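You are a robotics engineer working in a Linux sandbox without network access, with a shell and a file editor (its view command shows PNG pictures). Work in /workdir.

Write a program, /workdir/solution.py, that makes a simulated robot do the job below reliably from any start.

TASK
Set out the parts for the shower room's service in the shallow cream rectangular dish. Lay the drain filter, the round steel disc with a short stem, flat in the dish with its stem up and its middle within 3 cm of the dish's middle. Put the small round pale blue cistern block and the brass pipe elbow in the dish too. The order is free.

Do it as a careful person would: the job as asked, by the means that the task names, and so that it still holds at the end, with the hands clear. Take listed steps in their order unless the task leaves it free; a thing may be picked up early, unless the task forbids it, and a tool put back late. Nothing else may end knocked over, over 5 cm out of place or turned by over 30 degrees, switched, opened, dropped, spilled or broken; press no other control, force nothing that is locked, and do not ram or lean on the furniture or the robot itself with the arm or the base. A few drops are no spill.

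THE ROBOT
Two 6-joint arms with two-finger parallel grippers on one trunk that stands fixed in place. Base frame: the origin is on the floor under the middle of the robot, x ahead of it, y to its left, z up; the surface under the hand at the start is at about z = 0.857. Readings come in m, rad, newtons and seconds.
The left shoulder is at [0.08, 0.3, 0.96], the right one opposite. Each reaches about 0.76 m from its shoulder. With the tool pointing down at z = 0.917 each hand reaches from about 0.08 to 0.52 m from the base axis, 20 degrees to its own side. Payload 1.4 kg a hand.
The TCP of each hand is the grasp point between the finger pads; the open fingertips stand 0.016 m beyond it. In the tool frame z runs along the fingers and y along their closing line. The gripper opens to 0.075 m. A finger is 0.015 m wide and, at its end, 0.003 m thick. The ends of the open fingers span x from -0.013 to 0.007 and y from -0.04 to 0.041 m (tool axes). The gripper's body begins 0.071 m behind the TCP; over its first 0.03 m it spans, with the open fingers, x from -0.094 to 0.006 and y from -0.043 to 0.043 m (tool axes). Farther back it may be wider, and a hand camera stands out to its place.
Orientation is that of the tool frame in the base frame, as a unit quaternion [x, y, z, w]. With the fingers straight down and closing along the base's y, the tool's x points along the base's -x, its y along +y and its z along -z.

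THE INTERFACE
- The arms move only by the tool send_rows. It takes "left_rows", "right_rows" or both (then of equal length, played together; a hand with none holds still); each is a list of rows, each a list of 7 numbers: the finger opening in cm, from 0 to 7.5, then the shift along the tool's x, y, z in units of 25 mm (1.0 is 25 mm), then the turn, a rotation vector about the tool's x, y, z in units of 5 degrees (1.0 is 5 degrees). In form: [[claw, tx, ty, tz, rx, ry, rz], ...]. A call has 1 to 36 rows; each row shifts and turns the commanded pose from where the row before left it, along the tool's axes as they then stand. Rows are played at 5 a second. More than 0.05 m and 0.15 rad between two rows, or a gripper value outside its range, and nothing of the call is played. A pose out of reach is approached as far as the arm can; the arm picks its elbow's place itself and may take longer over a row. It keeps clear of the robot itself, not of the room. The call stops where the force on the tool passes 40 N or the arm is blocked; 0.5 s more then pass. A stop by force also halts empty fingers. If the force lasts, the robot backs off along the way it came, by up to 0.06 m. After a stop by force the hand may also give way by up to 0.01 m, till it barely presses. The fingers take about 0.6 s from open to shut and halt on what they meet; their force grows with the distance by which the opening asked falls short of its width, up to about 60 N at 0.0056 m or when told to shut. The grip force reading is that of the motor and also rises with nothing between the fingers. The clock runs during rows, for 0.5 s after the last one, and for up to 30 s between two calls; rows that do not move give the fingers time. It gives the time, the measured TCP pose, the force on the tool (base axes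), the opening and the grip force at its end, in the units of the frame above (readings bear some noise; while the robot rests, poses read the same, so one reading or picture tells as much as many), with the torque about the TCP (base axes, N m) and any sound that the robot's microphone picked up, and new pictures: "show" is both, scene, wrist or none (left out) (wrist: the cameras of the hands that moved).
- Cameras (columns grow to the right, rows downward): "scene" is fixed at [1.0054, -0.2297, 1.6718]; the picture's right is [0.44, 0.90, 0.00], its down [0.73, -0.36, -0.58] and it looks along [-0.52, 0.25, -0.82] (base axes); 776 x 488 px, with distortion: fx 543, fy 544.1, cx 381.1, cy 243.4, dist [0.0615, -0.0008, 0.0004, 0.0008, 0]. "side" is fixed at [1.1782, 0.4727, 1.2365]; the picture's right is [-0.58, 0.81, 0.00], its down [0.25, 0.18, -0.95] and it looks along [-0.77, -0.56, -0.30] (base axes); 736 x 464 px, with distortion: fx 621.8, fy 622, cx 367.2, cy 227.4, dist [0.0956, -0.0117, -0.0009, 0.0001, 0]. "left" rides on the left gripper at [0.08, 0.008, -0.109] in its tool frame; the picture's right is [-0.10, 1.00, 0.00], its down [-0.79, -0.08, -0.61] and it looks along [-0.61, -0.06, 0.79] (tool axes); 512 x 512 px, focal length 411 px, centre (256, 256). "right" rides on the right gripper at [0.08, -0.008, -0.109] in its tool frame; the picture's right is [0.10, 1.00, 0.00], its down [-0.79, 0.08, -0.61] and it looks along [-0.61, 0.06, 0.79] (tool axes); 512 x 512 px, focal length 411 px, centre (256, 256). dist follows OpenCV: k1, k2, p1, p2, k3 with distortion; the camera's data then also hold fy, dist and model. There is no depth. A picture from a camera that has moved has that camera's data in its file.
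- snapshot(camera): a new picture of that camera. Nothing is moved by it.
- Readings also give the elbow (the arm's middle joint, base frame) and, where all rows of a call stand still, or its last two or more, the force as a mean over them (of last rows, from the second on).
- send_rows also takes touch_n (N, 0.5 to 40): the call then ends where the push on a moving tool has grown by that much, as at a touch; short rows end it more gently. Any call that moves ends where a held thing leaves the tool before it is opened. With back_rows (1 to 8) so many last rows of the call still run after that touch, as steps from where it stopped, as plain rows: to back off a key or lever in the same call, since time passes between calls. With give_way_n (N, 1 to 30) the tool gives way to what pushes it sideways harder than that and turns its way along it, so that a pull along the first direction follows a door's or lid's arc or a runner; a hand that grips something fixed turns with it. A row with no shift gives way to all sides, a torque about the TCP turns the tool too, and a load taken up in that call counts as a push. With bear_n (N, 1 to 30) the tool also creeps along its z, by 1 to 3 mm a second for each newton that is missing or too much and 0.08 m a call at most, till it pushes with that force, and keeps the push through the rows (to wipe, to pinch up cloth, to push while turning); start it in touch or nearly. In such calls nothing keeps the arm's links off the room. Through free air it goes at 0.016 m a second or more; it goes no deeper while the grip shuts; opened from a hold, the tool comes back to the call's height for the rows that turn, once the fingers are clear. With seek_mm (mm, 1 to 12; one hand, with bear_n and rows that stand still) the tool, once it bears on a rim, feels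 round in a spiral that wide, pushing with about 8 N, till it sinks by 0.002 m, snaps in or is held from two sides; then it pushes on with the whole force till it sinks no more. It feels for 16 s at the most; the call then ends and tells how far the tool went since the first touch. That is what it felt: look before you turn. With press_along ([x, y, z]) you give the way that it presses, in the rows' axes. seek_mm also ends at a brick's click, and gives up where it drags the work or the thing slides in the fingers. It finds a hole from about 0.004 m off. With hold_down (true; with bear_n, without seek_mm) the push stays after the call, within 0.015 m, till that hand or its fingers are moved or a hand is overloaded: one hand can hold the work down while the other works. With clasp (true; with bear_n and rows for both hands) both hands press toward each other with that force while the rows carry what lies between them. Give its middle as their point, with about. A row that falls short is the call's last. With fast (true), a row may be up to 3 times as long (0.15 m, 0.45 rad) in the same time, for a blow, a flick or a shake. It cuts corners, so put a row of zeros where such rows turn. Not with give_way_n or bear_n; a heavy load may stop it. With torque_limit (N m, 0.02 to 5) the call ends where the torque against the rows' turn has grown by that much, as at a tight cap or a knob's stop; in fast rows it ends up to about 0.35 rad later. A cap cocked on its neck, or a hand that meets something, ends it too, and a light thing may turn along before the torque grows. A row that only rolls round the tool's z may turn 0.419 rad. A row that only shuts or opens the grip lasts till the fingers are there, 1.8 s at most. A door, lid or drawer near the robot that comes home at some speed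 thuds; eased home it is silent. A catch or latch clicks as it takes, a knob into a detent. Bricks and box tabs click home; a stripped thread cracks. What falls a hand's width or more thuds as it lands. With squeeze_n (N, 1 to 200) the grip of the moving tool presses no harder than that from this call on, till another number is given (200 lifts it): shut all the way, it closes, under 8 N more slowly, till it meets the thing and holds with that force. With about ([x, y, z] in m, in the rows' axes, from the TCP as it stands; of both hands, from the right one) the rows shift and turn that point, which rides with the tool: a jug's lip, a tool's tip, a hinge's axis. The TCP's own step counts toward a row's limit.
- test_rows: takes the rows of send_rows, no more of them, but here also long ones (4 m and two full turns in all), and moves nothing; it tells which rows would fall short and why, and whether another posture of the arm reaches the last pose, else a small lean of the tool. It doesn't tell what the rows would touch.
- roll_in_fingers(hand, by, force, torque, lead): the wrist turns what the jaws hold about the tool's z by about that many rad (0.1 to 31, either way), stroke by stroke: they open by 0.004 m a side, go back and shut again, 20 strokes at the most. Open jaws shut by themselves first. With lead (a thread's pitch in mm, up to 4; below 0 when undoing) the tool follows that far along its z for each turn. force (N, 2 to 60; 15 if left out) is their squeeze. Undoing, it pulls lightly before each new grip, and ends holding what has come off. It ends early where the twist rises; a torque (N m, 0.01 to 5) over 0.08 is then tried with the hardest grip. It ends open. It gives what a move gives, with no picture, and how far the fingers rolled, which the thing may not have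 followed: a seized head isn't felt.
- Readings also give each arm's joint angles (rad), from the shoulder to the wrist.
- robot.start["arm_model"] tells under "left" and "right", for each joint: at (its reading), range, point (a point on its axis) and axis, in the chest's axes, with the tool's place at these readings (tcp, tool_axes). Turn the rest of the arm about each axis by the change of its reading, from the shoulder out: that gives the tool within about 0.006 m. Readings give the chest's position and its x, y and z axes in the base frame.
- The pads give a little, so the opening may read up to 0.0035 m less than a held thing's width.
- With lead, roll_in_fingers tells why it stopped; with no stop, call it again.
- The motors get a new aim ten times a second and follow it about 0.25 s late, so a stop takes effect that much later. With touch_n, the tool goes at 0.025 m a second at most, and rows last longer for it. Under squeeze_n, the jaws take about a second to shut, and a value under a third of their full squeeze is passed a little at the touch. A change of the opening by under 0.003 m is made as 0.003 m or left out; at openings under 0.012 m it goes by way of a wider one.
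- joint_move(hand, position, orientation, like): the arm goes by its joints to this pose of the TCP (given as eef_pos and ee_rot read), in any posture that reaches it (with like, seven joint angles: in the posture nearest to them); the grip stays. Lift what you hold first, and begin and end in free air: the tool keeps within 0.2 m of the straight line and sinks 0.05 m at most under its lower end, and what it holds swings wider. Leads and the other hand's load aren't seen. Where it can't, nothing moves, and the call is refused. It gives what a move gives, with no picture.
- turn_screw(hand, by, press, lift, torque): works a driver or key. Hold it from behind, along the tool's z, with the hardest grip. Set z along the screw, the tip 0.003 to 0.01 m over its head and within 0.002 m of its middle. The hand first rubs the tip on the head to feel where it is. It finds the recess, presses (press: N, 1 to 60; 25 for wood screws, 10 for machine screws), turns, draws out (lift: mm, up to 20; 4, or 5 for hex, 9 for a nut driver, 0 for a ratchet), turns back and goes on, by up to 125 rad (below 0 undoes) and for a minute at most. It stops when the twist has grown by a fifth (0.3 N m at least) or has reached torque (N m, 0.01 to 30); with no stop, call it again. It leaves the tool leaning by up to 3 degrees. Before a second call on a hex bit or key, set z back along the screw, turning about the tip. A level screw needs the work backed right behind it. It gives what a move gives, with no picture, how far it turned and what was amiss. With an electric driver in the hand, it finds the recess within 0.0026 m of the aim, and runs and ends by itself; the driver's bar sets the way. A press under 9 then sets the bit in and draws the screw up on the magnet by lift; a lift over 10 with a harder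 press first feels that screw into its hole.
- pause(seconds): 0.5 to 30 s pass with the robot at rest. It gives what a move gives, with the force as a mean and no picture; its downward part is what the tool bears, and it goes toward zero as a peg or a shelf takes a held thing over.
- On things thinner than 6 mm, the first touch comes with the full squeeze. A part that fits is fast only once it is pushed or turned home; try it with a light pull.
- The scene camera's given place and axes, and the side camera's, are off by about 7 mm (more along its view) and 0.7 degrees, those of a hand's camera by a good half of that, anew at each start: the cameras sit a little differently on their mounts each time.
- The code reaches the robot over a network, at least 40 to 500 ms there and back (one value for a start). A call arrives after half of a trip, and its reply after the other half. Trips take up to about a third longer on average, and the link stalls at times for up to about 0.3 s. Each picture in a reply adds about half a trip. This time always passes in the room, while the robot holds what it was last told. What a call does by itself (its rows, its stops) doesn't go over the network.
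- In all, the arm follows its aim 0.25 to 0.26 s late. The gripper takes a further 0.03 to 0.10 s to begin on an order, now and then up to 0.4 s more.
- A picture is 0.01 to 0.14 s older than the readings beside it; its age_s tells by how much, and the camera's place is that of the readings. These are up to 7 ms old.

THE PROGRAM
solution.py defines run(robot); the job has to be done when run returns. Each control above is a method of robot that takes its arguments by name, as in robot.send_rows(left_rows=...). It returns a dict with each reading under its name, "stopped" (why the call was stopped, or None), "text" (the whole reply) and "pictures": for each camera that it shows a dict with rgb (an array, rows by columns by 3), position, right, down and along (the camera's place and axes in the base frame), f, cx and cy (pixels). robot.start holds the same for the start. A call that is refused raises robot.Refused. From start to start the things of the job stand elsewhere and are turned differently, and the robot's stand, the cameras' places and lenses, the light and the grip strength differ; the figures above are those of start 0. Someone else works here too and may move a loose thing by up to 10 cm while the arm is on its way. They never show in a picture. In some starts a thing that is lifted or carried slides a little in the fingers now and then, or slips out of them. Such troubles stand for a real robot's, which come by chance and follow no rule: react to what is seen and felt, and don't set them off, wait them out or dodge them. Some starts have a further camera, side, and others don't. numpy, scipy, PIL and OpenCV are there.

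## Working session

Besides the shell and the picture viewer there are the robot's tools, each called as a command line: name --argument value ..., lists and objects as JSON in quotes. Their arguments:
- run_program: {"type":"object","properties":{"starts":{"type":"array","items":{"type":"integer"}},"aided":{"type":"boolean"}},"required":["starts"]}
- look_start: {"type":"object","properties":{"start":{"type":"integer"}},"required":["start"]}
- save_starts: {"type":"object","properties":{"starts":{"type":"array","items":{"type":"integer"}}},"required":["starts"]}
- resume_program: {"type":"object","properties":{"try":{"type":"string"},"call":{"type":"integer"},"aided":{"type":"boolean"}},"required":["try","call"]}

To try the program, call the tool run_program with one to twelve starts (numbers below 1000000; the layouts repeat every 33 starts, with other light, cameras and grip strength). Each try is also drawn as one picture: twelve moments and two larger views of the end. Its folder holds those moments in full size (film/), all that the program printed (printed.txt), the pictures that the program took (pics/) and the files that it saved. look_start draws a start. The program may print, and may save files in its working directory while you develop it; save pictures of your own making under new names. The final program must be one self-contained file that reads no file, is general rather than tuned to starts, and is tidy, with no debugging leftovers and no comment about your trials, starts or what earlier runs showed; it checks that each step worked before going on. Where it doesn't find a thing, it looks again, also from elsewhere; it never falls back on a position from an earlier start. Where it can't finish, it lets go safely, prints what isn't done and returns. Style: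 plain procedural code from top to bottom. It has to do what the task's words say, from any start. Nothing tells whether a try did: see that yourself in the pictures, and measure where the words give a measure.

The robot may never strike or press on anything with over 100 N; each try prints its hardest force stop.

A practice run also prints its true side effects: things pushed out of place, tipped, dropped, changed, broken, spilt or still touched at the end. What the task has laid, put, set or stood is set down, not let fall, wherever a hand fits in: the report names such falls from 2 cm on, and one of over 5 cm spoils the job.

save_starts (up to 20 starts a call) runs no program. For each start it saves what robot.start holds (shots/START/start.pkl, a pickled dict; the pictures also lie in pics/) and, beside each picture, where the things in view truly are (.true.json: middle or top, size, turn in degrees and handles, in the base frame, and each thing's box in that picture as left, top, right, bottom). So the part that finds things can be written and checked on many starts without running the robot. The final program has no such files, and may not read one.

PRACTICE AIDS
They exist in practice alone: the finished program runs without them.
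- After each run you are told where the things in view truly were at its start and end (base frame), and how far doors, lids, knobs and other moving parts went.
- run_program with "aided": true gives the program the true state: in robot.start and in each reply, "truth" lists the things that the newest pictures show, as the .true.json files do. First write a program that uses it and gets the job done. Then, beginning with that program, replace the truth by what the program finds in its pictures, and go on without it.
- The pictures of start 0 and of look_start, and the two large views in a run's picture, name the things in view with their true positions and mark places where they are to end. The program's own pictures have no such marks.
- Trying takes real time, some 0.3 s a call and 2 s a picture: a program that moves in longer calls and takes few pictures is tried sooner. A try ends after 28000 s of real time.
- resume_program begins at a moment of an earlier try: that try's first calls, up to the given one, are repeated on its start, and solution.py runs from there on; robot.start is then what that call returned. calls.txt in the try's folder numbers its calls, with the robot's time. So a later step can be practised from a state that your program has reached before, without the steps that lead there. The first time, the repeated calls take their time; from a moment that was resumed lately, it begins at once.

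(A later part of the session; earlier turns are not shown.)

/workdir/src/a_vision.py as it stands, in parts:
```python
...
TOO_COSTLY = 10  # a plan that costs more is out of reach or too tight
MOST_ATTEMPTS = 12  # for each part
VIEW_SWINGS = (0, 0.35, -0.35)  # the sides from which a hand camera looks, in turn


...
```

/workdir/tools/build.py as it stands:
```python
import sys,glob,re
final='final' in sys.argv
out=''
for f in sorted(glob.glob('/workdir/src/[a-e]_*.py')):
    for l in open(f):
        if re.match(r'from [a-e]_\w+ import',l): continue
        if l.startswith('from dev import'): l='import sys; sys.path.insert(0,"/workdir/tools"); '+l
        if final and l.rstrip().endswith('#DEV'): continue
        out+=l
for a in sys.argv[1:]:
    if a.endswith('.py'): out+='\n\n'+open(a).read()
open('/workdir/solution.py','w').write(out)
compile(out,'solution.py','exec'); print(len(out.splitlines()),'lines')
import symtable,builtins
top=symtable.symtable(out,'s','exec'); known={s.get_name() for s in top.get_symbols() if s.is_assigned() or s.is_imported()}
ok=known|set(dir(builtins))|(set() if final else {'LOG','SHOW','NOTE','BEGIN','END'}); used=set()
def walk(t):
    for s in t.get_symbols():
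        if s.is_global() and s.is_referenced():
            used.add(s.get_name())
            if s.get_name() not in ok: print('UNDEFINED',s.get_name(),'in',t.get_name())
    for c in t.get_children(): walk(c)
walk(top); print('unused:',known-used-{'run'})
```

```bash
cd /workdir && cat src/c_arm.py src/d_plan.py
```

```text
from b_find import *  #DEV


# ---------------------------------------------------------------- the arms

def leaning(azimuth, tilt):
    """Tool axes with the fingers swung by tilt from straight down toward azimuth."""
    return about(2, azimuth) @ about(1, np.pi - tilt)


def joints_for(hand, pos, rot):
    """Joint angles for tool poses, and the reach to spare. Too far a pose is drawn in at its height."""
    wrist = pos + rot @ WRIST_IN_TOOL - SHOULDER[hand]
    swing = heading(wrist)
    local = about(2, -swing) @ rot
    pitch = np.arctan2(local[..., 0, 2], local[..., 2, 2]) % (2 * np.pi)
    yaw = -np.arcsin(np.clip(local[..., 1, 2], -1, 1))
    roll = np.arctan2(local[..., 1, 0], local[..., 1, 1])
    out = np.hypot(wrist[..., 0], wrist[..., 1]) - SHOULDER_OUT - WRIST_LINK * np.sin(pitch)
    up = wrist[..., 2] - WRIST_LINK * np.cos(pitch)
    spare = np.sqrt(np.maximum(STRETCHED ** 2 - up ** 2, 0)) - out
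    out = out + np.minimum(spare, 0)
    cosine = (out ** 2 + up ** 2 - UPPER_ARM ** 2 - FOREARM ** 2) / (2 * UPPER_ARM * FOREARM)
    bend = np.arccos(np.clip(cosine, -1, 1))
    lift = np.arctan2(out, up) - np.arctan2(FOREARM * np.sin(bend), UPPER_ARM + FOREARM * np.cos(bend))
    return np.stack([swing, lift, bend, pitch - lift - bend, yaw, roll], axis=-1), spare


def arm_at(hand, joints):
    """The arm's chain of points from the shoulder to the TCP, and the tool's axes."""
    swing = about(2, joints[0])
    pitches = np.cumsum(joints[1:4])
    rot = swing @ about(1, pitches[2]) @ about(0, joints[4]) @ about(2, joints[5])
    links = (swing @ about(1, pitches) @ UP) * np.array([[UPPER_ARM], [FOREARM], [WRIST_LINK]])
    chain = np.cumsum([SHOULDER[hand] + SHOULDER_OUT * swing[:, 0], *links, -rot @ WRIST_IN_TOOL], axis=0)
    return chain, rot


def read_pose(job, hand):
    return np.array(job["now"][hand + "_eef_pos"]), Rotation.from_quat(job["now"][hand + "_ee_rot"]).as_matrix()


def tool_pose(job, hand):
    """The tool's pose, corrected by the shift and twist that its camera has shown."""
    pos, rot = read_pose(job, hand)
    return pos + job[hand]["shift"], rot @ job[hand]["twist"]


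def reach_to_spare(job, hand, pos, rot):
    """How far corrected tool poses are from the end of the arm's reach or of a joint's range."""
    joints, spare = joints_for(hand, pos - job[hand]["shift"], rot @ job[hand]["twist"].T)
    return np.minimum(spare, 0.15 * np.minimum(joints - JOINT_RANGE[0], JOINT_RANGE[1] - joints).min(axis=-1))


def send(job, hand, poses, **options):
    """Play commanded poses. False if the call ended early or was refused."""
    arm, rows = job[hand], []
    for pos, rot in poses:
        shift, swing = pos - arm["aim"][0], turn_between(arm["aim"][1], rot)
        count = int(max(np.linalg.norm(shift) / 0.048, np.linalg.norm(swing) / 0.145)) + 1
        for axes in arm["aim"][1] @ turn(np.outer(np.arange(count), swing / count)):
            row = (100 * arm["opening"], *(shift @ axes / count / 0.025), *np.degrees(swing / count / 5))
            rows.append([float(value) for value in row])
        arm["aim"] = pos, rot
    for first in range(0, len(rows), 36):
        try:
            job["now"] = job["robot"].send_rows(**{hand + "_rows": rows[first:first + 36]}, **options)
        except job["robot"].Refused as refusal:
            job["now"] = dict(job["now"], stopped=f"refused: {refusal}")
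        NOTE(job)  #DEV
        if job["now"]["stopped"] or "out of reach" in job["now"]["text"]:
            arm["aim"] = read_pose(job, hand)
            return False
    return True


def path_between(hand, start, goal, fractions, straight):
    """Poses from start to goal, in a straight line or on an arc round the shoulder."""
    ends = [pos - SHOULDER[hand] for pos, _ in (start, goal)]
    sweep = 0.0 if straight else wrapped(heading(ends[1]) - heading(ends[0]))
    back, forth = about(2, -sweep), about(2, sweep * fractions)
    places = ends[0] + np.outer(fractions, back @ ends[1] - ends[0])
    turns = start[1] @ turn(np.outer(fractions, turn_between(start[1], back @ goal[1])))
    return SHOULDER[hand] + np.einsum("nij,nj->ni", forth, places), forth @ turns


def move(job, hand, pos, rot, speed=0.12, straight=True):
    """Move the tool smoothly, aiming each joint ahead by its friction lag. False if it was stopped."""
    arm = job[hand]
    start, goal = read_pose(job, hand), (pos - arm["shift"], rot @ arm["twist"].T)
    length = max(np.linalg.norm(goal[0] - start[0]), 0.3 * np.linalg.norm(turn_between(start[1], goal[1])))
    fractions = (1 - np.cos(np.linspace(0, np.pi, int(5 * length / speed) + 3))) / 2
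    places, turns = path_between(hand, start, goal, fractions, straight)
    way, poses = np.zeros(6), []
    for step, joints in zip(np.diff(joints_for(hand, places, turns)[0], axis=0),
                            joints_for(hand, places[1:] + arm["bias"], turns[1:])[0]):
        way = np.clip(way + step / 0.002, -1, 1)
        chain, axes = arm_at(hand, np.clip(joints + way * FRICTION_LAG, *JOINT_RANGE))
        poses.append((chain[-1], axes))
    return send(job, hand, poses)


def move_exactly(job, hand, pos, rot, speed, within):
    """Move the tool and aim further by what it falls short, till it is within that distance."""
    for _ in range(4):
        if not move(job, hand, pos, rot, speed):
            return False
        miss = pos - tool_pose(job, hand)[0]
        LOG(job, "   move", hand, pos.round(3), (-miss * 1000).round(1), (job[hand]["bias"] * 1000).round(1))  #DEV
        job[hand]["bias"] = np.clip(job[hand]["bias"] + 0.35 * miss, -0.008, 0.008)
        if np.linalg.norm(miss) < within:
            break
    return True


def set_fingers(job, hand, opening, **options):
    job[hand]["opening"] = min(opening, WIDE_OPEN)
    return send(job, hand, [job[hand]["aim"]] * 3, **options)


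def rise(job, hand, height):
    """Lift the tool straight up to at least that height over the counter."""
    pos, rot = tool_pose(job, hand)
    if pos[2] < job["counter"] + height - 0.01:
        move(job, hand, np.r_[pos[:2], job["counter"] + height], rot)


def travel(job, hand, pos, rot):
    """Take the empty hand to a pose in free air, over the things on the counter."""
    rise(job, hand, 0.09)
    job[hand]["opening"], job[hand]["bias"] = WIDE_OPEN, np.zeros(3)
    return move(job, hand, pos, rot, 0.14, straight=False) or move(job, hand, pos, rot, 0.08, straight=False)


def park(job, hand, swing=0.0):
    azimuth = job[hand]["home"] + swing
    pos = np.r_[(SHOULDER[hand] + 0.27 * level(azimuth))[:2], job["counter"] + 0.17]
    if np.linalg.norm(pos - tool_pose(job, hand)[0]) > 0.05:
        travel(job, hand, pos, leaning(azimuth, 0.3))


def finger_points(openings):
    """Points on both faces of both fingers (tool axes), for each opening."""
    x, z = np.r_[FINGER_PLATE, along_polyline(FINGER_PLATE, 0.011)[0]].T
    one = np.r_[np.c_[x, 0 * z, z], np.c_[x, np.interp(z, *FINGER_THICKNESS), z]]
    one = one + np.outer(openings, [0, 0.5, 0])[:, None]
    return np.concatenate([one, one * [1, -1, 1]], axis=1)


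def body_points(job, hand):
    """Points on the gripper's body, and on the hand camera and its stalk (tool axes)."""
    lens, axes = job[hand]["camera_box"]
    cube = np.mgrid[-1:2, -1:2, -1:2].reshape(3, -1).T
    box = lens + (cube * 0.0115 - [0, 0, 0.013]) @ axes.T
    stalk = box.mean(axis=0) - np.outer(np.arange(0.02, 0.09, 0.012), [1, 0, 0])
    return np.r_[box, stalk, cube * [0.05, 0.045, 0.008] + [-0.044, 0, -0.07]]


# ---------------------------------------------------------------- looking

def hide_arm(cam, hand, pos, rot):
    """Blank the pixels that an arm covers in a fixed camera's picture."""
    chain, axes = arm_at(hand, joints_for(hand, pos, rot)[0])
    palm = pos + axes @ [-0.044, 0, -0.06]
    parts = [(chain[:4], 0.05), ([chain[3], palm], 0.045), ([palm, pos], 0.04),
             ([palm - 0.05 * axes[:, 1], palm + 0.05 * axes[:, 1]], 0.04),
             (pos + np.array([[0, 0, -0.12], [0.1, 0, -0.12]]) @ axes.T, 0.015)]
    for line, radius in parts:
        for point in along_polyline(np.array(line), 0.012)[0]:
            size = radius * cam["focal"][0] / np.linalg.norm(point - cam["pos"])
            cv2.circle(cam["clear"], tuple(int(v) for v in project(cam, point)), int(size), 0, -1)


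def fixed_view(job, camera="scene"):
    cam = camera_of(job["robot"].snapshot(camera=camera)["pictures"][camera])
    for hand in SHOULDER:
        hide_arm(cam, hand, *read_pose(job, hand))
    return cam


def measure_mount(job, hand, cam):
    """Note where the hand camera sits on the tool, if it sees the open fingers better than ever before."""
    read_pos, read_rot = read_pose(job, hand)
    for offset in np.transpose(combinations([-0.004, 0, 0.004], [-0.003, 0.003], [-0.008, 0, 0.008])):
        pos, rot = refine(cam, "fingers", read_pos + cam["rot"] @ offset, read_rot, [0.004] * 3, [1e-4] * 3, (14, 9, 5))
        pos, rot = refine(cam, "fingers", pos, rot, [0.004] * 3, [0.007] * 3, (5, 3, 2))
        score = edge_match(cam, "fingers", pos, rot)
        cam.setdefault("fits", []).append((score, (cam["pos"] - pos) @ rot))  #DEV
        if score > job[hand]["mount"][0]:
            job[hand]["mount"] = score, (cam["pos"] - pos) @ rot, rot.T @ cam["rot"]


def hand_view(job, hand):
    """A new picture of a hand's camera, placed by its measured mount, with the fingers blanked."""
    cam = camera_of(job["robot"].snapshot(camera=hand)["pictures"][hand])
    opening = job["now"][hand + "_opening"]
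    if opening > WIDE_OPEN - 0.0005:
        measure_mount(job, hand, cam)
    _, lens, axes = job[hand]["mount"]
    pos, rot = tool_pose(job, hand)
    cam["pos"], cam["rot"] = pos + rot @ lens, rot @ axes
    outline = np.r_[FINGER_OUTLINE, [[0.007, 0.03, -0.05], [-0.09, 0.03, -0.06], [-0.09, 0.003, -0.06]]]
    for side in (-1, 1):
        pixels = project(cam, pos + ((outline + [0, opening / 2, 0]) * [1, side, 1]) @ rot.T)
        cv2.fillPoly(cam["clear"], [np.round(pixels).astype(np.int32)], 0)
    cam["clear"][int(project(cam, pos + rot @ [0.007, 0, -0.05])[1]):] = 0
    cam["clear"] = cv2.erode(cam["clear"], np.ones((9, 9)))
    return cam


def view_from_above(job, hand, target, distance, swing=0.0):
    """A hand camera's picture of target from that distance, clear of the fingers and as steep as reach allows."""
    azimuth = heading(target - SHOULDER[hand])
    rots = leaning(azimuth + swing, np.radians(np.arange(10, 46, 5)))
    places = target - rots @ (job[hand]["camera_box"][0] + distance * unit(np.array([-0.42, 0, 1])))
    best = np.argmax(np.minimum(reach_to_spare(job, hand, places, rots), 0.03))
    short = min(joints_for(hand, places[best] - job[hand]["shift"], rots[best])[1] - 0.02, 0)
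    pos = places[best] + short * level(azimuth)
    travel(job, hand, np.r_[pos[:2], max(pos[2], job["counter"] + 0.085)], rots[best])
    return hand_view(job, hand)
from c_arm import *  #DEV


# ---------------------------------------------------------------- planning

def shortfall(margin, ample, least):
    """A cost: 0 for an ample margin, 3 at the least one, and steeply more below that."""
    return 3 * (np.maximum(ample - margin, 0) / (ample - least)) ** 2 + 2000 * np.maximum(least - margin, 0)


def on_map(chart, points):
    cells = np.clip(((points[..., :2] - GRID_LOW) / CELL).astype(int), 0, np.array(chart.shape) - 1)
    return chart[cells[..., 0], cells[..., 1]]


def free_room(job, points, name):
    """The distance of points from the dish's rim and from all things but the named part; negative inside."""
    things = job["things"]
    prisms = [(np.abs(dish_distance(things["dish"], points) + DISH_WALL) - DISH_WALL, HEIGHT["dish"]),
              (np.maximum(on_map(job["clutter"], points), -5 * dish_distance(things["dish"], points)), CLUTTER_HEIGHT)]
    for other in set(things) - {"dish", name}:
        away = np.linalg.norm(points[..., :2] - things[other][0][:2], axis=-1)
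        floor = floor_at(things["dish"], things[other][0]) - job["counter"]
        tiers = FILTER_TIERS if other == "filter" else [(RADIUS[other], HEIGHT[other])]
        prisms += [(away - radius, floor + height) for radius, height in tiers]
    gaps = np.array([(beside, points[..., 2] - job["counter"] - top) for beside, top in prisms])
    return np.min(np.linalg.norm(np.maximum(gaps, 0), axis=1) + np.minimum(gaps.max(axis=1), 0), axis=0)


def pose_cost(job, hand, name, pos, rot, opening, sunk=0.0):
    """The cost of tool poses for their reach and for their nearness to things. sunk is a known height error."""
    def placed(points):
        return pos[:, None] + points @ rot.transpose(0, 2, 1) + sunk * UP

    body = placed(body_points(job, hand))
    fingers = placed(finger_points(opening))
    return (shortfall(reach_to_spare(job, hand, pos, rot), 0.02, 0.002)
            + shortfall(body[..., 2].min(axis=1) - job["counter"], 0.018, 0.005)
            + shortfall(free_room(job, body, name).min(axis=1), 0.02, 0.005)
            + shortfall(free_room(job, fingers, name).min(axis=1), 0.014, 0.0))


def grips_on(hand, name, pos, rot):
    """Ways to grip a part with a level closing line: rows of the hand's azimuth, the grip's middle, width and cost."""
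    outward = heading(pos - SHOULDER[hand])
    if name == "elbow":
        lines = [(rot @ level(np.radians(angle)), pos + rot @ [x, y, 0], *rest) for angle, x, y, *rest in ELBOW_GRIPS]
        lines.append((rot[:, 2], pos + rot @ CROWN[name], HEIGHT[name], 0))
        grips = [(heading(line) + np.pi / 2, *middle, width + 0.02 * abs(line[2]), cost + 12 * line[2] ** 2)
                 for line, middle, width, cost in lines if abs(line[2]) < 0.8]
    else:
        azimuths = outward + np.radians(np.arange(-72, 73, 8))
        slants = np.abs(level(azimuths + np.pi / 2) @ rot[:, 2])
        middle, width = (pos + 0.022 * rot[:, 2], 0.012) if name == "filter" else (pos, 0.034)
        grips = [(azimuth, *middle, width + 0.01 * slant, 12 * min(slant ** 2, 1 - slant ** 2))
                 for azimuth, slant in zip(azimuths, slants)]
    grips = np.array(grips)
    grips[:, 0] = outward + wrapped(2 * (grips[:, 0] - outward)) / 2
    grips[:, -1] += 0.8 * (grips[:, 0] - outward) ** 2
    return grips


def height_error(job, name):
    """How far a part was seen below the surface that it must rest on."""
    pos, rot = job["things"][name]
    return floor_at(job["things"]["dish"], pos) + underside(name, rot) - pos[2]


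def plan_grasp(job, hand, name):
    """The best grasp of a part by one hand: its cost, the tool's pose and the opening to come in with."""
    grips = grips_on(hand, name, *job["things"][name])
    index, tilt, higher, shallower, slack = combinations(
        np.arange(len(grips)), np.radians([10, 20, 28, 34, 40, 44, 47, 50, 52, 54, 56, 58]),
        [0, 0.003, 0.006] if name == "block" else [0, 0.002], [0, 0.003, 0.006], [0.034, 0.016])
    azimuth, x, y, z, width, cost = grips[index].T
    tip = z + higher - (0.009 if name == "filter" else 0.006)
    axes = leaning(azimuth, tilt)
    places = np.c_[x, y, tip - axes[:, 2] @ [0.007, 0, 0.016]] - (0.004 + shallower)[:, None] * level(azimuth)
    opening = np.minimum(width + slack, WIDE_OPEN)
    cost = cost + pose_cost(job, hand, name, places, axes, opening, height_error(job, name))
    cost += 2 * (tilt - 0.7) ** 2 + higher / 0.007 + (shallower / 0.005) ** 2 + 0.5 * (slack < 0.03)
    best = np.argmin(cost)
    LOG(job, " grasp", hand, name, "cost", cost[best].round(1), "az", np.degrees(wrapped(azimuth[best] - heading(places[best] - SHOULDER[hand]))).round(), "tilt", np.degrees(tilt[best]).round(), "hi", higher[best], "sh", shallower[best], "open", opening[best].round(3), "grip", index[best], "spare", reach_to_spare(job, hand, places[best], axes[best]).round(3))  #DEV
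    return cost[best], places[best], axes[best], opening[best]


def plan_drag(job, hand, name):
    """The best way to draw a part nearer, with the shut fingertips on its top: cost, the tool's pose and the pull."""
    pos, rot = job["things"][name]
    top = np.r_[(pos + rot @ CROWN[name])[:2], pos[2] + underside(name, -rot)]
    outward = heading(pos - SHOULDER[hand])
    aside = np.radians(np.arange(-60, 61, 10))
    pulls = -DRAG_LENGTH * level(outward + aside)
    room = np.min([free_room(job, pos + share * pulls, name) for share in (0.5, 1)], axis=0) - RADIUS[name]
    pull = pulls[np.argmin(shortfall(room, 0.03, 0.005) + 3 * aside ** 2)]
    swing, tilt, roll, beyond = combinations(np.radians(np.arange(-32, 33, 8)), np.radians(np.arange(42, 79, 2)),
                                             np.radians(np.arange(-90, 91, 15)), np.arange(-0.008, 0.009, 0.004))
    axes = leaning(outward + swing, tilt) @ about(2, roll)
    corners = np.array(combinations([-0.006, 0.007], [-0.003, 0.003], [0.016]))
    places = top + np.outer(beyond, level(outward)) - axes @ [0.004, 0, 0.016]
    places[:, 2] = top[2] - (axes[:, 2] @ corners).min(axis=1)
    sunk = height_error(job, name)
    on_the_way = [pose_cost(job, hand, name, places + share * pull, axes, 0 * tilt, sunk) for share in (0, 0.5, 1)]
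    cost = np.max(on_the_way, axis=0) + ((0.008 - beyond) / 0.005) ** 2 + 0.5 * roll ** 2 + swing ** 2
    best = np.argmin(cost)
    LOG(job, " drag", hand, name, "cost", cost[best].round(1), np.degrees([swing[best], tilt[best], roll[best]]).round(), "beyond", beyond[best].round(3), "pull", pull.round(3), "spare", reach_to_spare(job, hand, places[best], axes[best]).round(3), "body", ((places[best] + body_points(job, hand) @ axes[best].T)[:, 2].min() + sunk - job["counter"]).round(3), "dist", np.linalg.norm((pos - SHOULDER[hand])[:2]).round(3))  #DEV
    return cost[best], places[best], axes[best], pull


def spots_in_dish(job, name):
    """Places for a part on the dish's floor, and their costs."""
    centre, axes = job["things"]["dish"]
    if name == "filter":
        x, y = combinations(*[np.arange(-0.015, 0.016, 0.005)] * 2)
    else:
        x, y = combinations(np.arange(-0.09, 0.091, 0.006), np.arange(-0.045, 0.046, 0.009))
    spots = centre + np.c_[x, y] @ axes.T[:2] + DISH_FLOOR * UP
    cost = shortfall(free_room(job, spots, name) - RADIUS[name], 0.016, 0.002)
    if name == "filter":
        cost += (np.hypot(x, y) / 0.007) ** 2
    else:
        way = np.linspace(job["things"][name][0], spots, 30)
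        cost += shortfall(np.hypot(x, y) - RADIUS["filter"] - RADIUS[name], 0.005, -0.005)
        cost += np.linalg.norm((way - centre)[..., :2], axis=2).min(axis=0) < RADIUS[name] + 0.015
    keep = np.argsort(cost)[:90]
    return spots[keep], cost[keep]


def spots_on_counter(job, name):
    """Places on the bare counter where one hand can leave a part for the other, and their costs."""
    dish = job["things"]["dish"]
    spots = counter_grid(job["counter"])[::5, ::5].reshape(-1, 3)
    room = np.min([free_room(job, spots, name), on_map(job["bare"], spots), dish_distance(dish, spots)], axis=0)
    reach = np.max([np.linalg.norm((spots - shoulder)[:, :2], axis=1) for shoulder in SHOULDER.values()], axis=0)
    cost = shortfall(room - RADIUS[name], 0.03, 0.005) + 50 * np.maximum(reach - EASY_REACH, 0)
    cost += 5 * np.linalg.norm(spots - job["things"][name][0], axis=1)
    keep = np.argsort(cost)[:90]
    return spots[keep], cost[keep]


def held_pose(job, name, pos, rot):
    """A part's pose in the axes of a tool that grips it at the given pose."""
    return (job["things"][name][0] - pos) @ rot, rot.T @ job["things"][name][1]


def plan_release(job, hand, name, grasp_rot, held, width, spots, spot_cost):
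    """The best way to set a held part down on one of the spots: its cost and the tool's pose."""
    held_pos, held_rot = held
    index, swing, nod = combinations(np.arange(len(spots)), np.radians([-45, -30, -20, -10, 0, 10, 20, 30, 45]),
                                     np.radians(np.arange(-15, 16, 3)))
    axes = leaning(heading(spots[index] - SHOULDER[hand]) + swing, np.arccos(-grasp_rot[2, 2]) + nod)
    height = underside(name, axes @ held_rot)
    places = spots[index] + np.outer(height, UP) - axes @ held_pos
    cost = spot_cost[index] + pose_cost(job, hand, name, places, axes, np.full(len(index), width + 0.012))
    cost += 0.8 * swing ** 2 + (nod / 0.3) ** 2 + 120 * (height - height.min())
    best = np.argmin(cost)
    LOG(job, " release", hand, name, "cost", cost[best].round(1), "spot", ((spots[index[best]] - job["things"]["dish"][0]) @ job["things"]["dish"][1]).round(3), "swing", np.degrees(swing[best]).round(), "nod", np.degrees(nod[best]).round(), "spare", reach_to_spare(job, hand, places[best], axes[best]).round(3))  #DEV
    return cost[best], places[best], axes[best]
```

```bash
cd /workdir && cat src/e_job.py
```

```text
from d_plan import *  #DEV


# ---------------------------------------------------------------- keeping track of the things

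def survey_view(job, attempt):
    """A picture of the counter; later attempts look from other places."""
    cameras = [camera for camera in ("scene", "side") if camera in job["robot"].start["pictures"]]
    if attempt < 4:
        for hand in SHOULDER:
            park(job, hand, (0, 0.6, -0.6, 0)[attempt])
        return fixed_view(job, cameras[-1 if attempt == 3 else 0])
    hand = list(SHOULDER)[attempt % 2]
    azimuth = job[hand]["home"] + (0, 0.55, -0.55)[(attempt - 4) // 2]
    cam = view_from_above(job, hand, np.r_[(SHOULDER[hand] + 0.56 * level(azimuth))[:2], job["counter"]], 0.45)
    park(job, hand)
    return cam


def taken_by(poses):
    """The circles that the parts among these things take up."""
    return [(poses[name][0], RADIUS[name] - 0.005) for name in PARTS if name in poses]


def survey(job, wanted):
    """Find the dish and the parts that aren't known to lie in it. True if it and the wanted part are found."""
    found = {}
    for attempt in range(10):
        cam = survey_view(job, attempt)
        dish = find_dish(cam, job["counter"], 0.0005 if job["things"] or found else 0.01)
        if dish and not found:
            found = {"dish": dish, **{name: job["things"][name] for name in job["in_dish"]}}
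            job["counter"], overview = dish[0][2], cam
        elif dish and np.linalg.norm(found["dish"][0] - dish[0]) < 0.1:
            cam["pos"] += found["dish"][0] - dish[0]
        for name in PARTS:
            if found and name not in found:
                pose = find_part(cam, name, found["dish"], taken_by(found) + job["ruled_out"][name])
                if pose or name in job["things"]:
                    found[name] = pose or job["things"][name]
                    SHOW(cam, name, *found[name], cam["score"] if pose else -1)  #DEV
        if wanted in found:
            job["things"] = found
            job["clutter"], job["bare"] = map_counter(overview, found)
            return True
    job["ruled_out"][wanted].clear()
    return False


def dish_has_moved(job):
    """See by the fixed camera whether the dish was moved; if so, note where it and its contents are now."""
    cam, things = fixed_view(job), job["things"]
    centre, axes = things["dish"]
    in_place = search(cam, "dish", centre, yawed([-4, -2, 0, 2, 4], axes), 0.012, (0.95, 1, 1.05))[0]
    score, pos, rot = search(cam, "dish", centre, yawed(np.arange(-45, 46, 3), axes), 0.11, (0.95, 1, 1.05))
    LOG(job, " dishcheck", ((onto_height(cam, pos, centre[2]) - centre) * 1000).round(), round(score, 2), round(in_place, 2))  #DEV
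    if score < 0.12 + max(in_place, 0.28):
        return False
    pos, rot = refine(cam, "dish", onto_height(cam, pos, centre[2]), rot, [0.02, 0.02, 1e-4], [1e-5, 1e-5, 0.1], (3, 2))
    for name in job["in_dish"] | {"dish"}:
        things[name] = pos + rot @ axes.T @ (things[name][0] - centre), rot @ axes.T @ things[name][1]
    return True


def line_up(job, hand, cam, seen):
    """Correct an arm's pose and its picture's so that the dish, as seen there, lies level and in its place."""
    arm, centre = job[hand], job["things"]["dish"][0]
    pos, rot = tool_pose(job, hand)
    upright = turn(np.cross(seen[1][:, 2], UP))
    cam["pos"], cam["rot"] = centre + upright @ (cam["pos"] - seen[0]), upright @ cam["rot"]
    arm["shift"] = arm["shift"] + centre + upright @ (pos - seen[0]) - pos
    arm["twist"] = arm["twist"] @ rot.T @ upright @ rot
    job["things"]["dish"] = centre, upright @ seen[1]
    LOG(job, " dish", hand, "shift", (arm["shift"] * 1000).round(1), "twist", np.degrees(turn_between(np.eye(3), arm["twist"])).round(1))  #DEV


def lying_properly(job):
    """The parts that lie in the dish as asked. Till the filter does, the others have to leave room for it."""
    dish, proper = job["things"]["dish"], set()
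    for name in (name for name in PARTS if name in job["in_dish"]):
        pos, rot = job["things"][name]
        LOG(None, " lies", name, ((pos - dish[0]) @ dish[1] * 1000).round(1), "tilt", np.degrees(np.arccos(rot[2, 2])).round(1))  #DEV
        off_middle = np.linalg.norm((pos - dish[0])[:2])
        if name == "filter":
            good = off_middle < 0.022 and rot[2, 2] > np.cos(0.13)
        else:
            on_rim = dish_distance(dish, pos + np.vstack(hulls(name)) @ rot.T).max() > 0.002
            good = not on_rim and ("filter" in proper or off_middle > RADIUS[name] + 0.03)
        if good:
            proper.add(name)
    return proper


def parts_in_dish(cam, dish, expected):
    """The poses of the expected parts that show in the dish. The filter gets a second try, the others blanked."""
    poses = {}
    for name in ("elbow", "filter", "block", "filter"):
        pose = name in expected - set(poses) and find_in_dish(cam, name, dish, taken_by(poses))
        if pose:
            poses[name] = pose
        if pose and name != "filter":
            cam["clear"] *= 1 - cv2.dilate(silhouette(cam, name, *pose), disc(3))
    return poses


def inspect_dish(job, hand, expected):
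    """Look at the dish closely, line the arm up with it and see which of the expected parts lie in it."""
    seen, found = False, set()
    for swing in VIEW_SWINGS:
        cam = view_from_above(job, hand, job["things"]["dish"][0], 0.35, swing)
        if dish_has_moved(job):
            continue
        rim = find_rim(cam, *job["things"]["dish"])
        if not rim:
            job[hand].update(shift=np.zeros(3), twist=np.eye(3))
            continue
        seen = True
        line_up(job, hand, cam, rim)
        poses = parts_in_dish(cam, job["things"]["dish"], expected)
        job["things"].update(poses)
        found.update(poses)
        if found == expected:
            break
    if seen:
        job["in_dish"] = found
        job["done"] = lying_properly(job)
    return seen


# ---------------------------------------------------------------- handling the parts

def look_at_part(job, hand, name):
    """Find a part again from close above. False if it isn't where it was."""
    pos = job["things"][name][0]
    for swing in VIEW_SWINGS:
        pose = find_near(view_from_above(job, hand, pos, 0.25, swing), name, pos, 0.055)
        if pose and abs(pose[0][2] - underside(name, pose[1]) - job["counter"]) < 0.025:
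            job["things"][name] = pose
            return True
    del job["things"][name]
    job["in_dish"].discard(name)
    job["ruled_out"][name].append((pos, 0.015))
    return False


def follow_part(job, hand, name):
    """Take the part's pose anew from where the hand stands. False if it is gone or has moved."""
    pos, rot = job["things"][name]
    loose_tilt = 0.01 if rot[2, 2] > 0.99 else 0.2
    score, pose = fit_near(hand_view(job, hand), name, pos, yawed([-8, 0, 8], rot), 0.015, loose_tilt)
    LOG(job, " follow", name, ((pose[0] - pos) * 1000).round(1), "None" if score < CLOSE_MATCH[name] or np.linalg.norm(pose[0] - pos) > 0.02 else "")  #DEV
    if score < CLOSE_MATCH[name] or np.linalg.norm(pose[0] - pos) > 0.02:
        return False
    job["things"][name] = pose
    return True


def hover(job, hand, name, pos, rot):
    """Stop short of a tool pose at a part and look once more: the place as that look corrects it, or None."""
    offset = pos - job["things"][name][0]
    arrived = move_exactly(job, hand, pos + 0.04 * UP - 0.02 * level(heading(rot[:, 2])), rot, 0.1, 0.01)
    return job["things"][name][0] + offset if arrived and follow_part(job, hand, name) else None


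def pick_up(job, hand, name, pos, rot, opening):
    """Grip a part by a planned grasp. True if it is held."""
    pos = hover(job, hand, name, pos, rot)
    if pos is None:
        return False
    job[hand]["opening"] = opening
    for above, within in ((0.028, 0.005), (0.01, 0.005), (0, 0.003)):
        if not move_exactly(job, hand, pos + above * UP, rot, 0.04, within):
            return False
    if np.linalg.norm(tool_pose(job, hand)[0] - pos) > 0.008:
        return False
    set_fingers(job, hand, 0.0, squeeze_n=GRIP_FORCE)
    LOG(job, " closed", job["now"][hand + "_opening"], job["now"][hand + "_grip_force"])  #DEV
    return holding(job, hand, name)


def holding(job, hand, name):
    narrowest, widest = GRIP_WIDTH[name]
    return narrowest < job["now"][hand + "_opening"] < widest and "left the tool" not in str(job["now"]["stopped"])


def let_go(job, hand):
    """Open the fingers a little and lift them clear."""
    if job[hand]["opening"] == 0 and job["now"][hand + "_opening"] > 0.003:
        set_fingers(job, hand, job["now"][hand + "_opening"] + 0.014)
    rise(job, hand, 0.09)


def touch_down(job, hand, pos, rot):
    """Lower the tool to the given pose, and on until it, or what it holds, rests on something."""
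    if not move(job, hand, pos + 0.003 * UP, rot, 0.04):
        return
    unfollowed = 0.0
    for _ in range(12):
        before, (aim, axes) = tool_pose(job, hand)[0][2], job[hand]["aim"]
        if not send(job, hand, [(aim - 0.0015 * UP, axes), (aim - 0.003 * UP, axes)]):
            return
        LOG(job, "   down", ((tool_pose(job, hand)[0] - pos) * 1000).round(1), job["now"][hand + "_contact_force"])  #DEV
        height = tool_pose(job, hand)[0][2]
        unfollowed = max(unfollowed + 0.003 - (before - height), 0)
        if unfollowed > np.clip(height - pos[2], 0.002, 0.007):
            send(job, hand, [(aim, axes)])
            return


def drag_nearer(job, hand, name, pos, rot, pull):
    """Draw a part over the counter by a planned drag."""
    job[hand]["opening"] = 0.0
    pos = hover(job, hand, name, pos, rot)
    if pos is not None and move_exactly(job, hand, pos + 0.015 * UP, rot, 0.04, 0.003):
        touch_down(job, hand, pos, rot)
        job[hand]["bias"] = job[hand]["bias"] - DRAG_PRESS * UP
        move(job, hand, tool_pose(job, hand)[0] + pull, rot, 0.025)
        LOG(job, "   dragged", ((tool_pose(job, hand)[0] - pos - pull) * 1000).round(1))  #DEV


def carry(job, hand, name):
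    """Carry the gripped part low over the counter and set it down: in the dish, or else for the other hand."""
    start, axes = tool_pose(job, hand)
    held, width = held_pose(job, name, start, axes), job["now"][hand + "_opening"]
    arrived = move_exactly(job, hand, start + CARRY_HEIGHT * UP, axes, 0.05, 0.005)
    for _ in range(3):
        if not (arrived and holding(job, hand, name)):
            break
        cost, pos, rot = plan_release(job, hand, name, axes, held, width, *spots_in_dish(job, name))
        if cost > TOO_COSTLY:
            _, pos, rot = plan_release(job, hand, name, axes, held, width, *spots_on_counter(job, name))
        arrived = move_exactly(job, hand, pos + CARRY_HEIGHT * UP, rot, 0.08, 0.005)
        if arrived and holding(job, hand, name) and not dish_has_moved(job):
            touch_down(job, hand, pos, rot)
            return
    if holding(job, hand, name) and move(job, hand, start + CARRY_HEIGHT * UP, axes, 0.05):
        touch_down(job, hand, start, axes)


def choose_hand(job, name):
    """The hand that can best take a part and, if it can, also bring it into the dish."""
    costs = {}
    for hand in SHOULDER:
        cost, pos, rot, opening = plan_grasp(job, hand, name)
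        held = held_pose(job, name, pos, rot)
        release = plan_release(job, hand, name, rot, held, opening - 0.03, *spots_in_dish(job, name))
        costs[hand] = cost + min(release[0], TOO_COSTLY)
    return min(costs, key=costs.get)


def fetch(job, name):
    """One attempt to bring a part into the dish, or nearer to a hand that can."""
    hand, things = choose_hand(job, name), job["things"]
    LOG(job, "fetch", name, hand)  #DEV
    inside = {part for part in PARTS if part in things and dish_distance(things["dish"], things[part][0]) < 0}
    if not inspect_dish(job, hand, inside) or name in job["done"] or not look_at_part(job, hand, name):
        return
    cost, *grasp = plan_grasp(job, hand, name)
    drag_cost, *drag = plan_drag(job, hand, name) if cost > TOO_COSTLY else [np.inf]
    if drag_cost < min(cost, 2 * TOO_COSTLY):
        drag_nearer(job, hand, name, *drag)
    elif cost < 2 * TOO_COSTLY and pick_up(job, hand, name, *grasp):
        carry(job, hand, name)
        things[name] = np.r_[tool_pose(job, hand)[0][:2], job["counter"] + underside(name, np.eye(3))], np.eye(3)
    let_go(job, hand)
    if dish_distance(things["dish"], tool_pose(job, hand)[0]) < 0.02:
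        inspect_dish(job, hand, job["in_dish"] | {name})


def set_down_and_let_go(job):
    for hand in SHOULDER:
        if job[hand]["opening"] == 0:
            touch_down(job, hand, *tool_pose(job, hand))
        let_go(job, hand)


# ---------------------------------------------------------------- the job

def new_job(robot):
    job = {
        "robot": robot,
        "now": robot.start,  # the latest readings
        "counter": NOMINAL_COUNTER,
        "things": {},  # poses, by name
        "in_dish": set(),  # the parts last seen in the dish
        "done": set(),  # those of them that lie as asked
        "ruled_out": {name: [] for name in PARTS},  # circles in which a close look didn't find the part
    }
    BEGIN(job, globals())  #DEV
    for hand in SHOULDER:
        pos, rot = read_pose(job, hand)
        cam = camera_of(robot.start["pictures"][hand])
        job[hand] = {
            "aim": (pos, rot),  # the commanded pose
            "opening": WIDE_OPEN,
            "bias": np.zeros(3),  # added to the aim for what the tool falls short
            "shift": np.zeros(3),  # with twist, the error of the pose readings
            "twist": np.eye(3),
            "home": heading(pos - SHOULDER[hand]),
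            "camera_box": ((cam["pos"] - pos) @ rot, rot.T @ cam["rot"]),  # the camera's stated pose on the tool
            "mount": (-1, None, None),  # the score and pose of its best measurement
        }
        measure_mount(job, hand, cam)
    return job


def next_part(job, attempts):
    """The part to fetch next, or None. One in the filter's way comes first; a stubborn one lets the others by."""
    waiting = [name for name in PARTS if name not in job["done"] and attempts[name] < MOST_ATTEMPTS]
    return min(waiting, key=lambda name: (attempts[name] // 3, name not in job["in_dish"] - {"filter"}), default=None)


def run(robot):
    job = new_job(robot)
    attempts = dict.fromkeys(PARTS, 0)
    while name := next_part(job, attempts):
        attempts[name] += 1
        try:
            if survey(job, name):
                fetch(job, name)
            else:
                attempts[name] += 3
        except (robot.Refused, cv2.error, ValueError) as trouble:
            print(f"An attempt on the {name} was broken off: {trouble}")
            set_down_and_let_go(job)
    for hand in SHOULDER:
        park(job, hand)
    for name in PARTS:
        if name not in job["done"]:
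            print(f"Not done: the {name} wasn't seen lying in the dish as asked.")
    END(job)  #DEV
```

```bash
cd /workdir && python3 - <<'E'
import re
p='src/e_job.py'; s=open(p).read()
s=s.replace("attempts[name] // 3,","attempts[name] // ATTEMPTS_IN_TURN,").replace("attempts[name] += 3","attempts[name] += ATTEMPTS_IN_TURN")
s=s.replace('''    return min(waiting, key=lambda name: (attempts[name] // ATTEMPTS_IN_TURN, name not in job["in_dish"] - {"filter"}), default=None)
''','''    in_the_way = job["in_dish"] - {"filter"}
    return min(waiting, key=lambda name: (attempts[name] // ATTEMPTS_IN_TURN, name not in in_the_way), default=None)
''')
open(p,'w').write(s)
p='src/a_vision.py'; s=open(p).read()
s=s.replace("MOST_ATTEMPTS = 12  # for each part\n","MOST_ATTEMPTS = 12  # for each part\nATTEMPTS_IN_TURN = 3  # before another part has its turn\n")
open(p,'w').write(s)
E
python3 tools/build.py
```

```text
1326 lines
unused: set()
```

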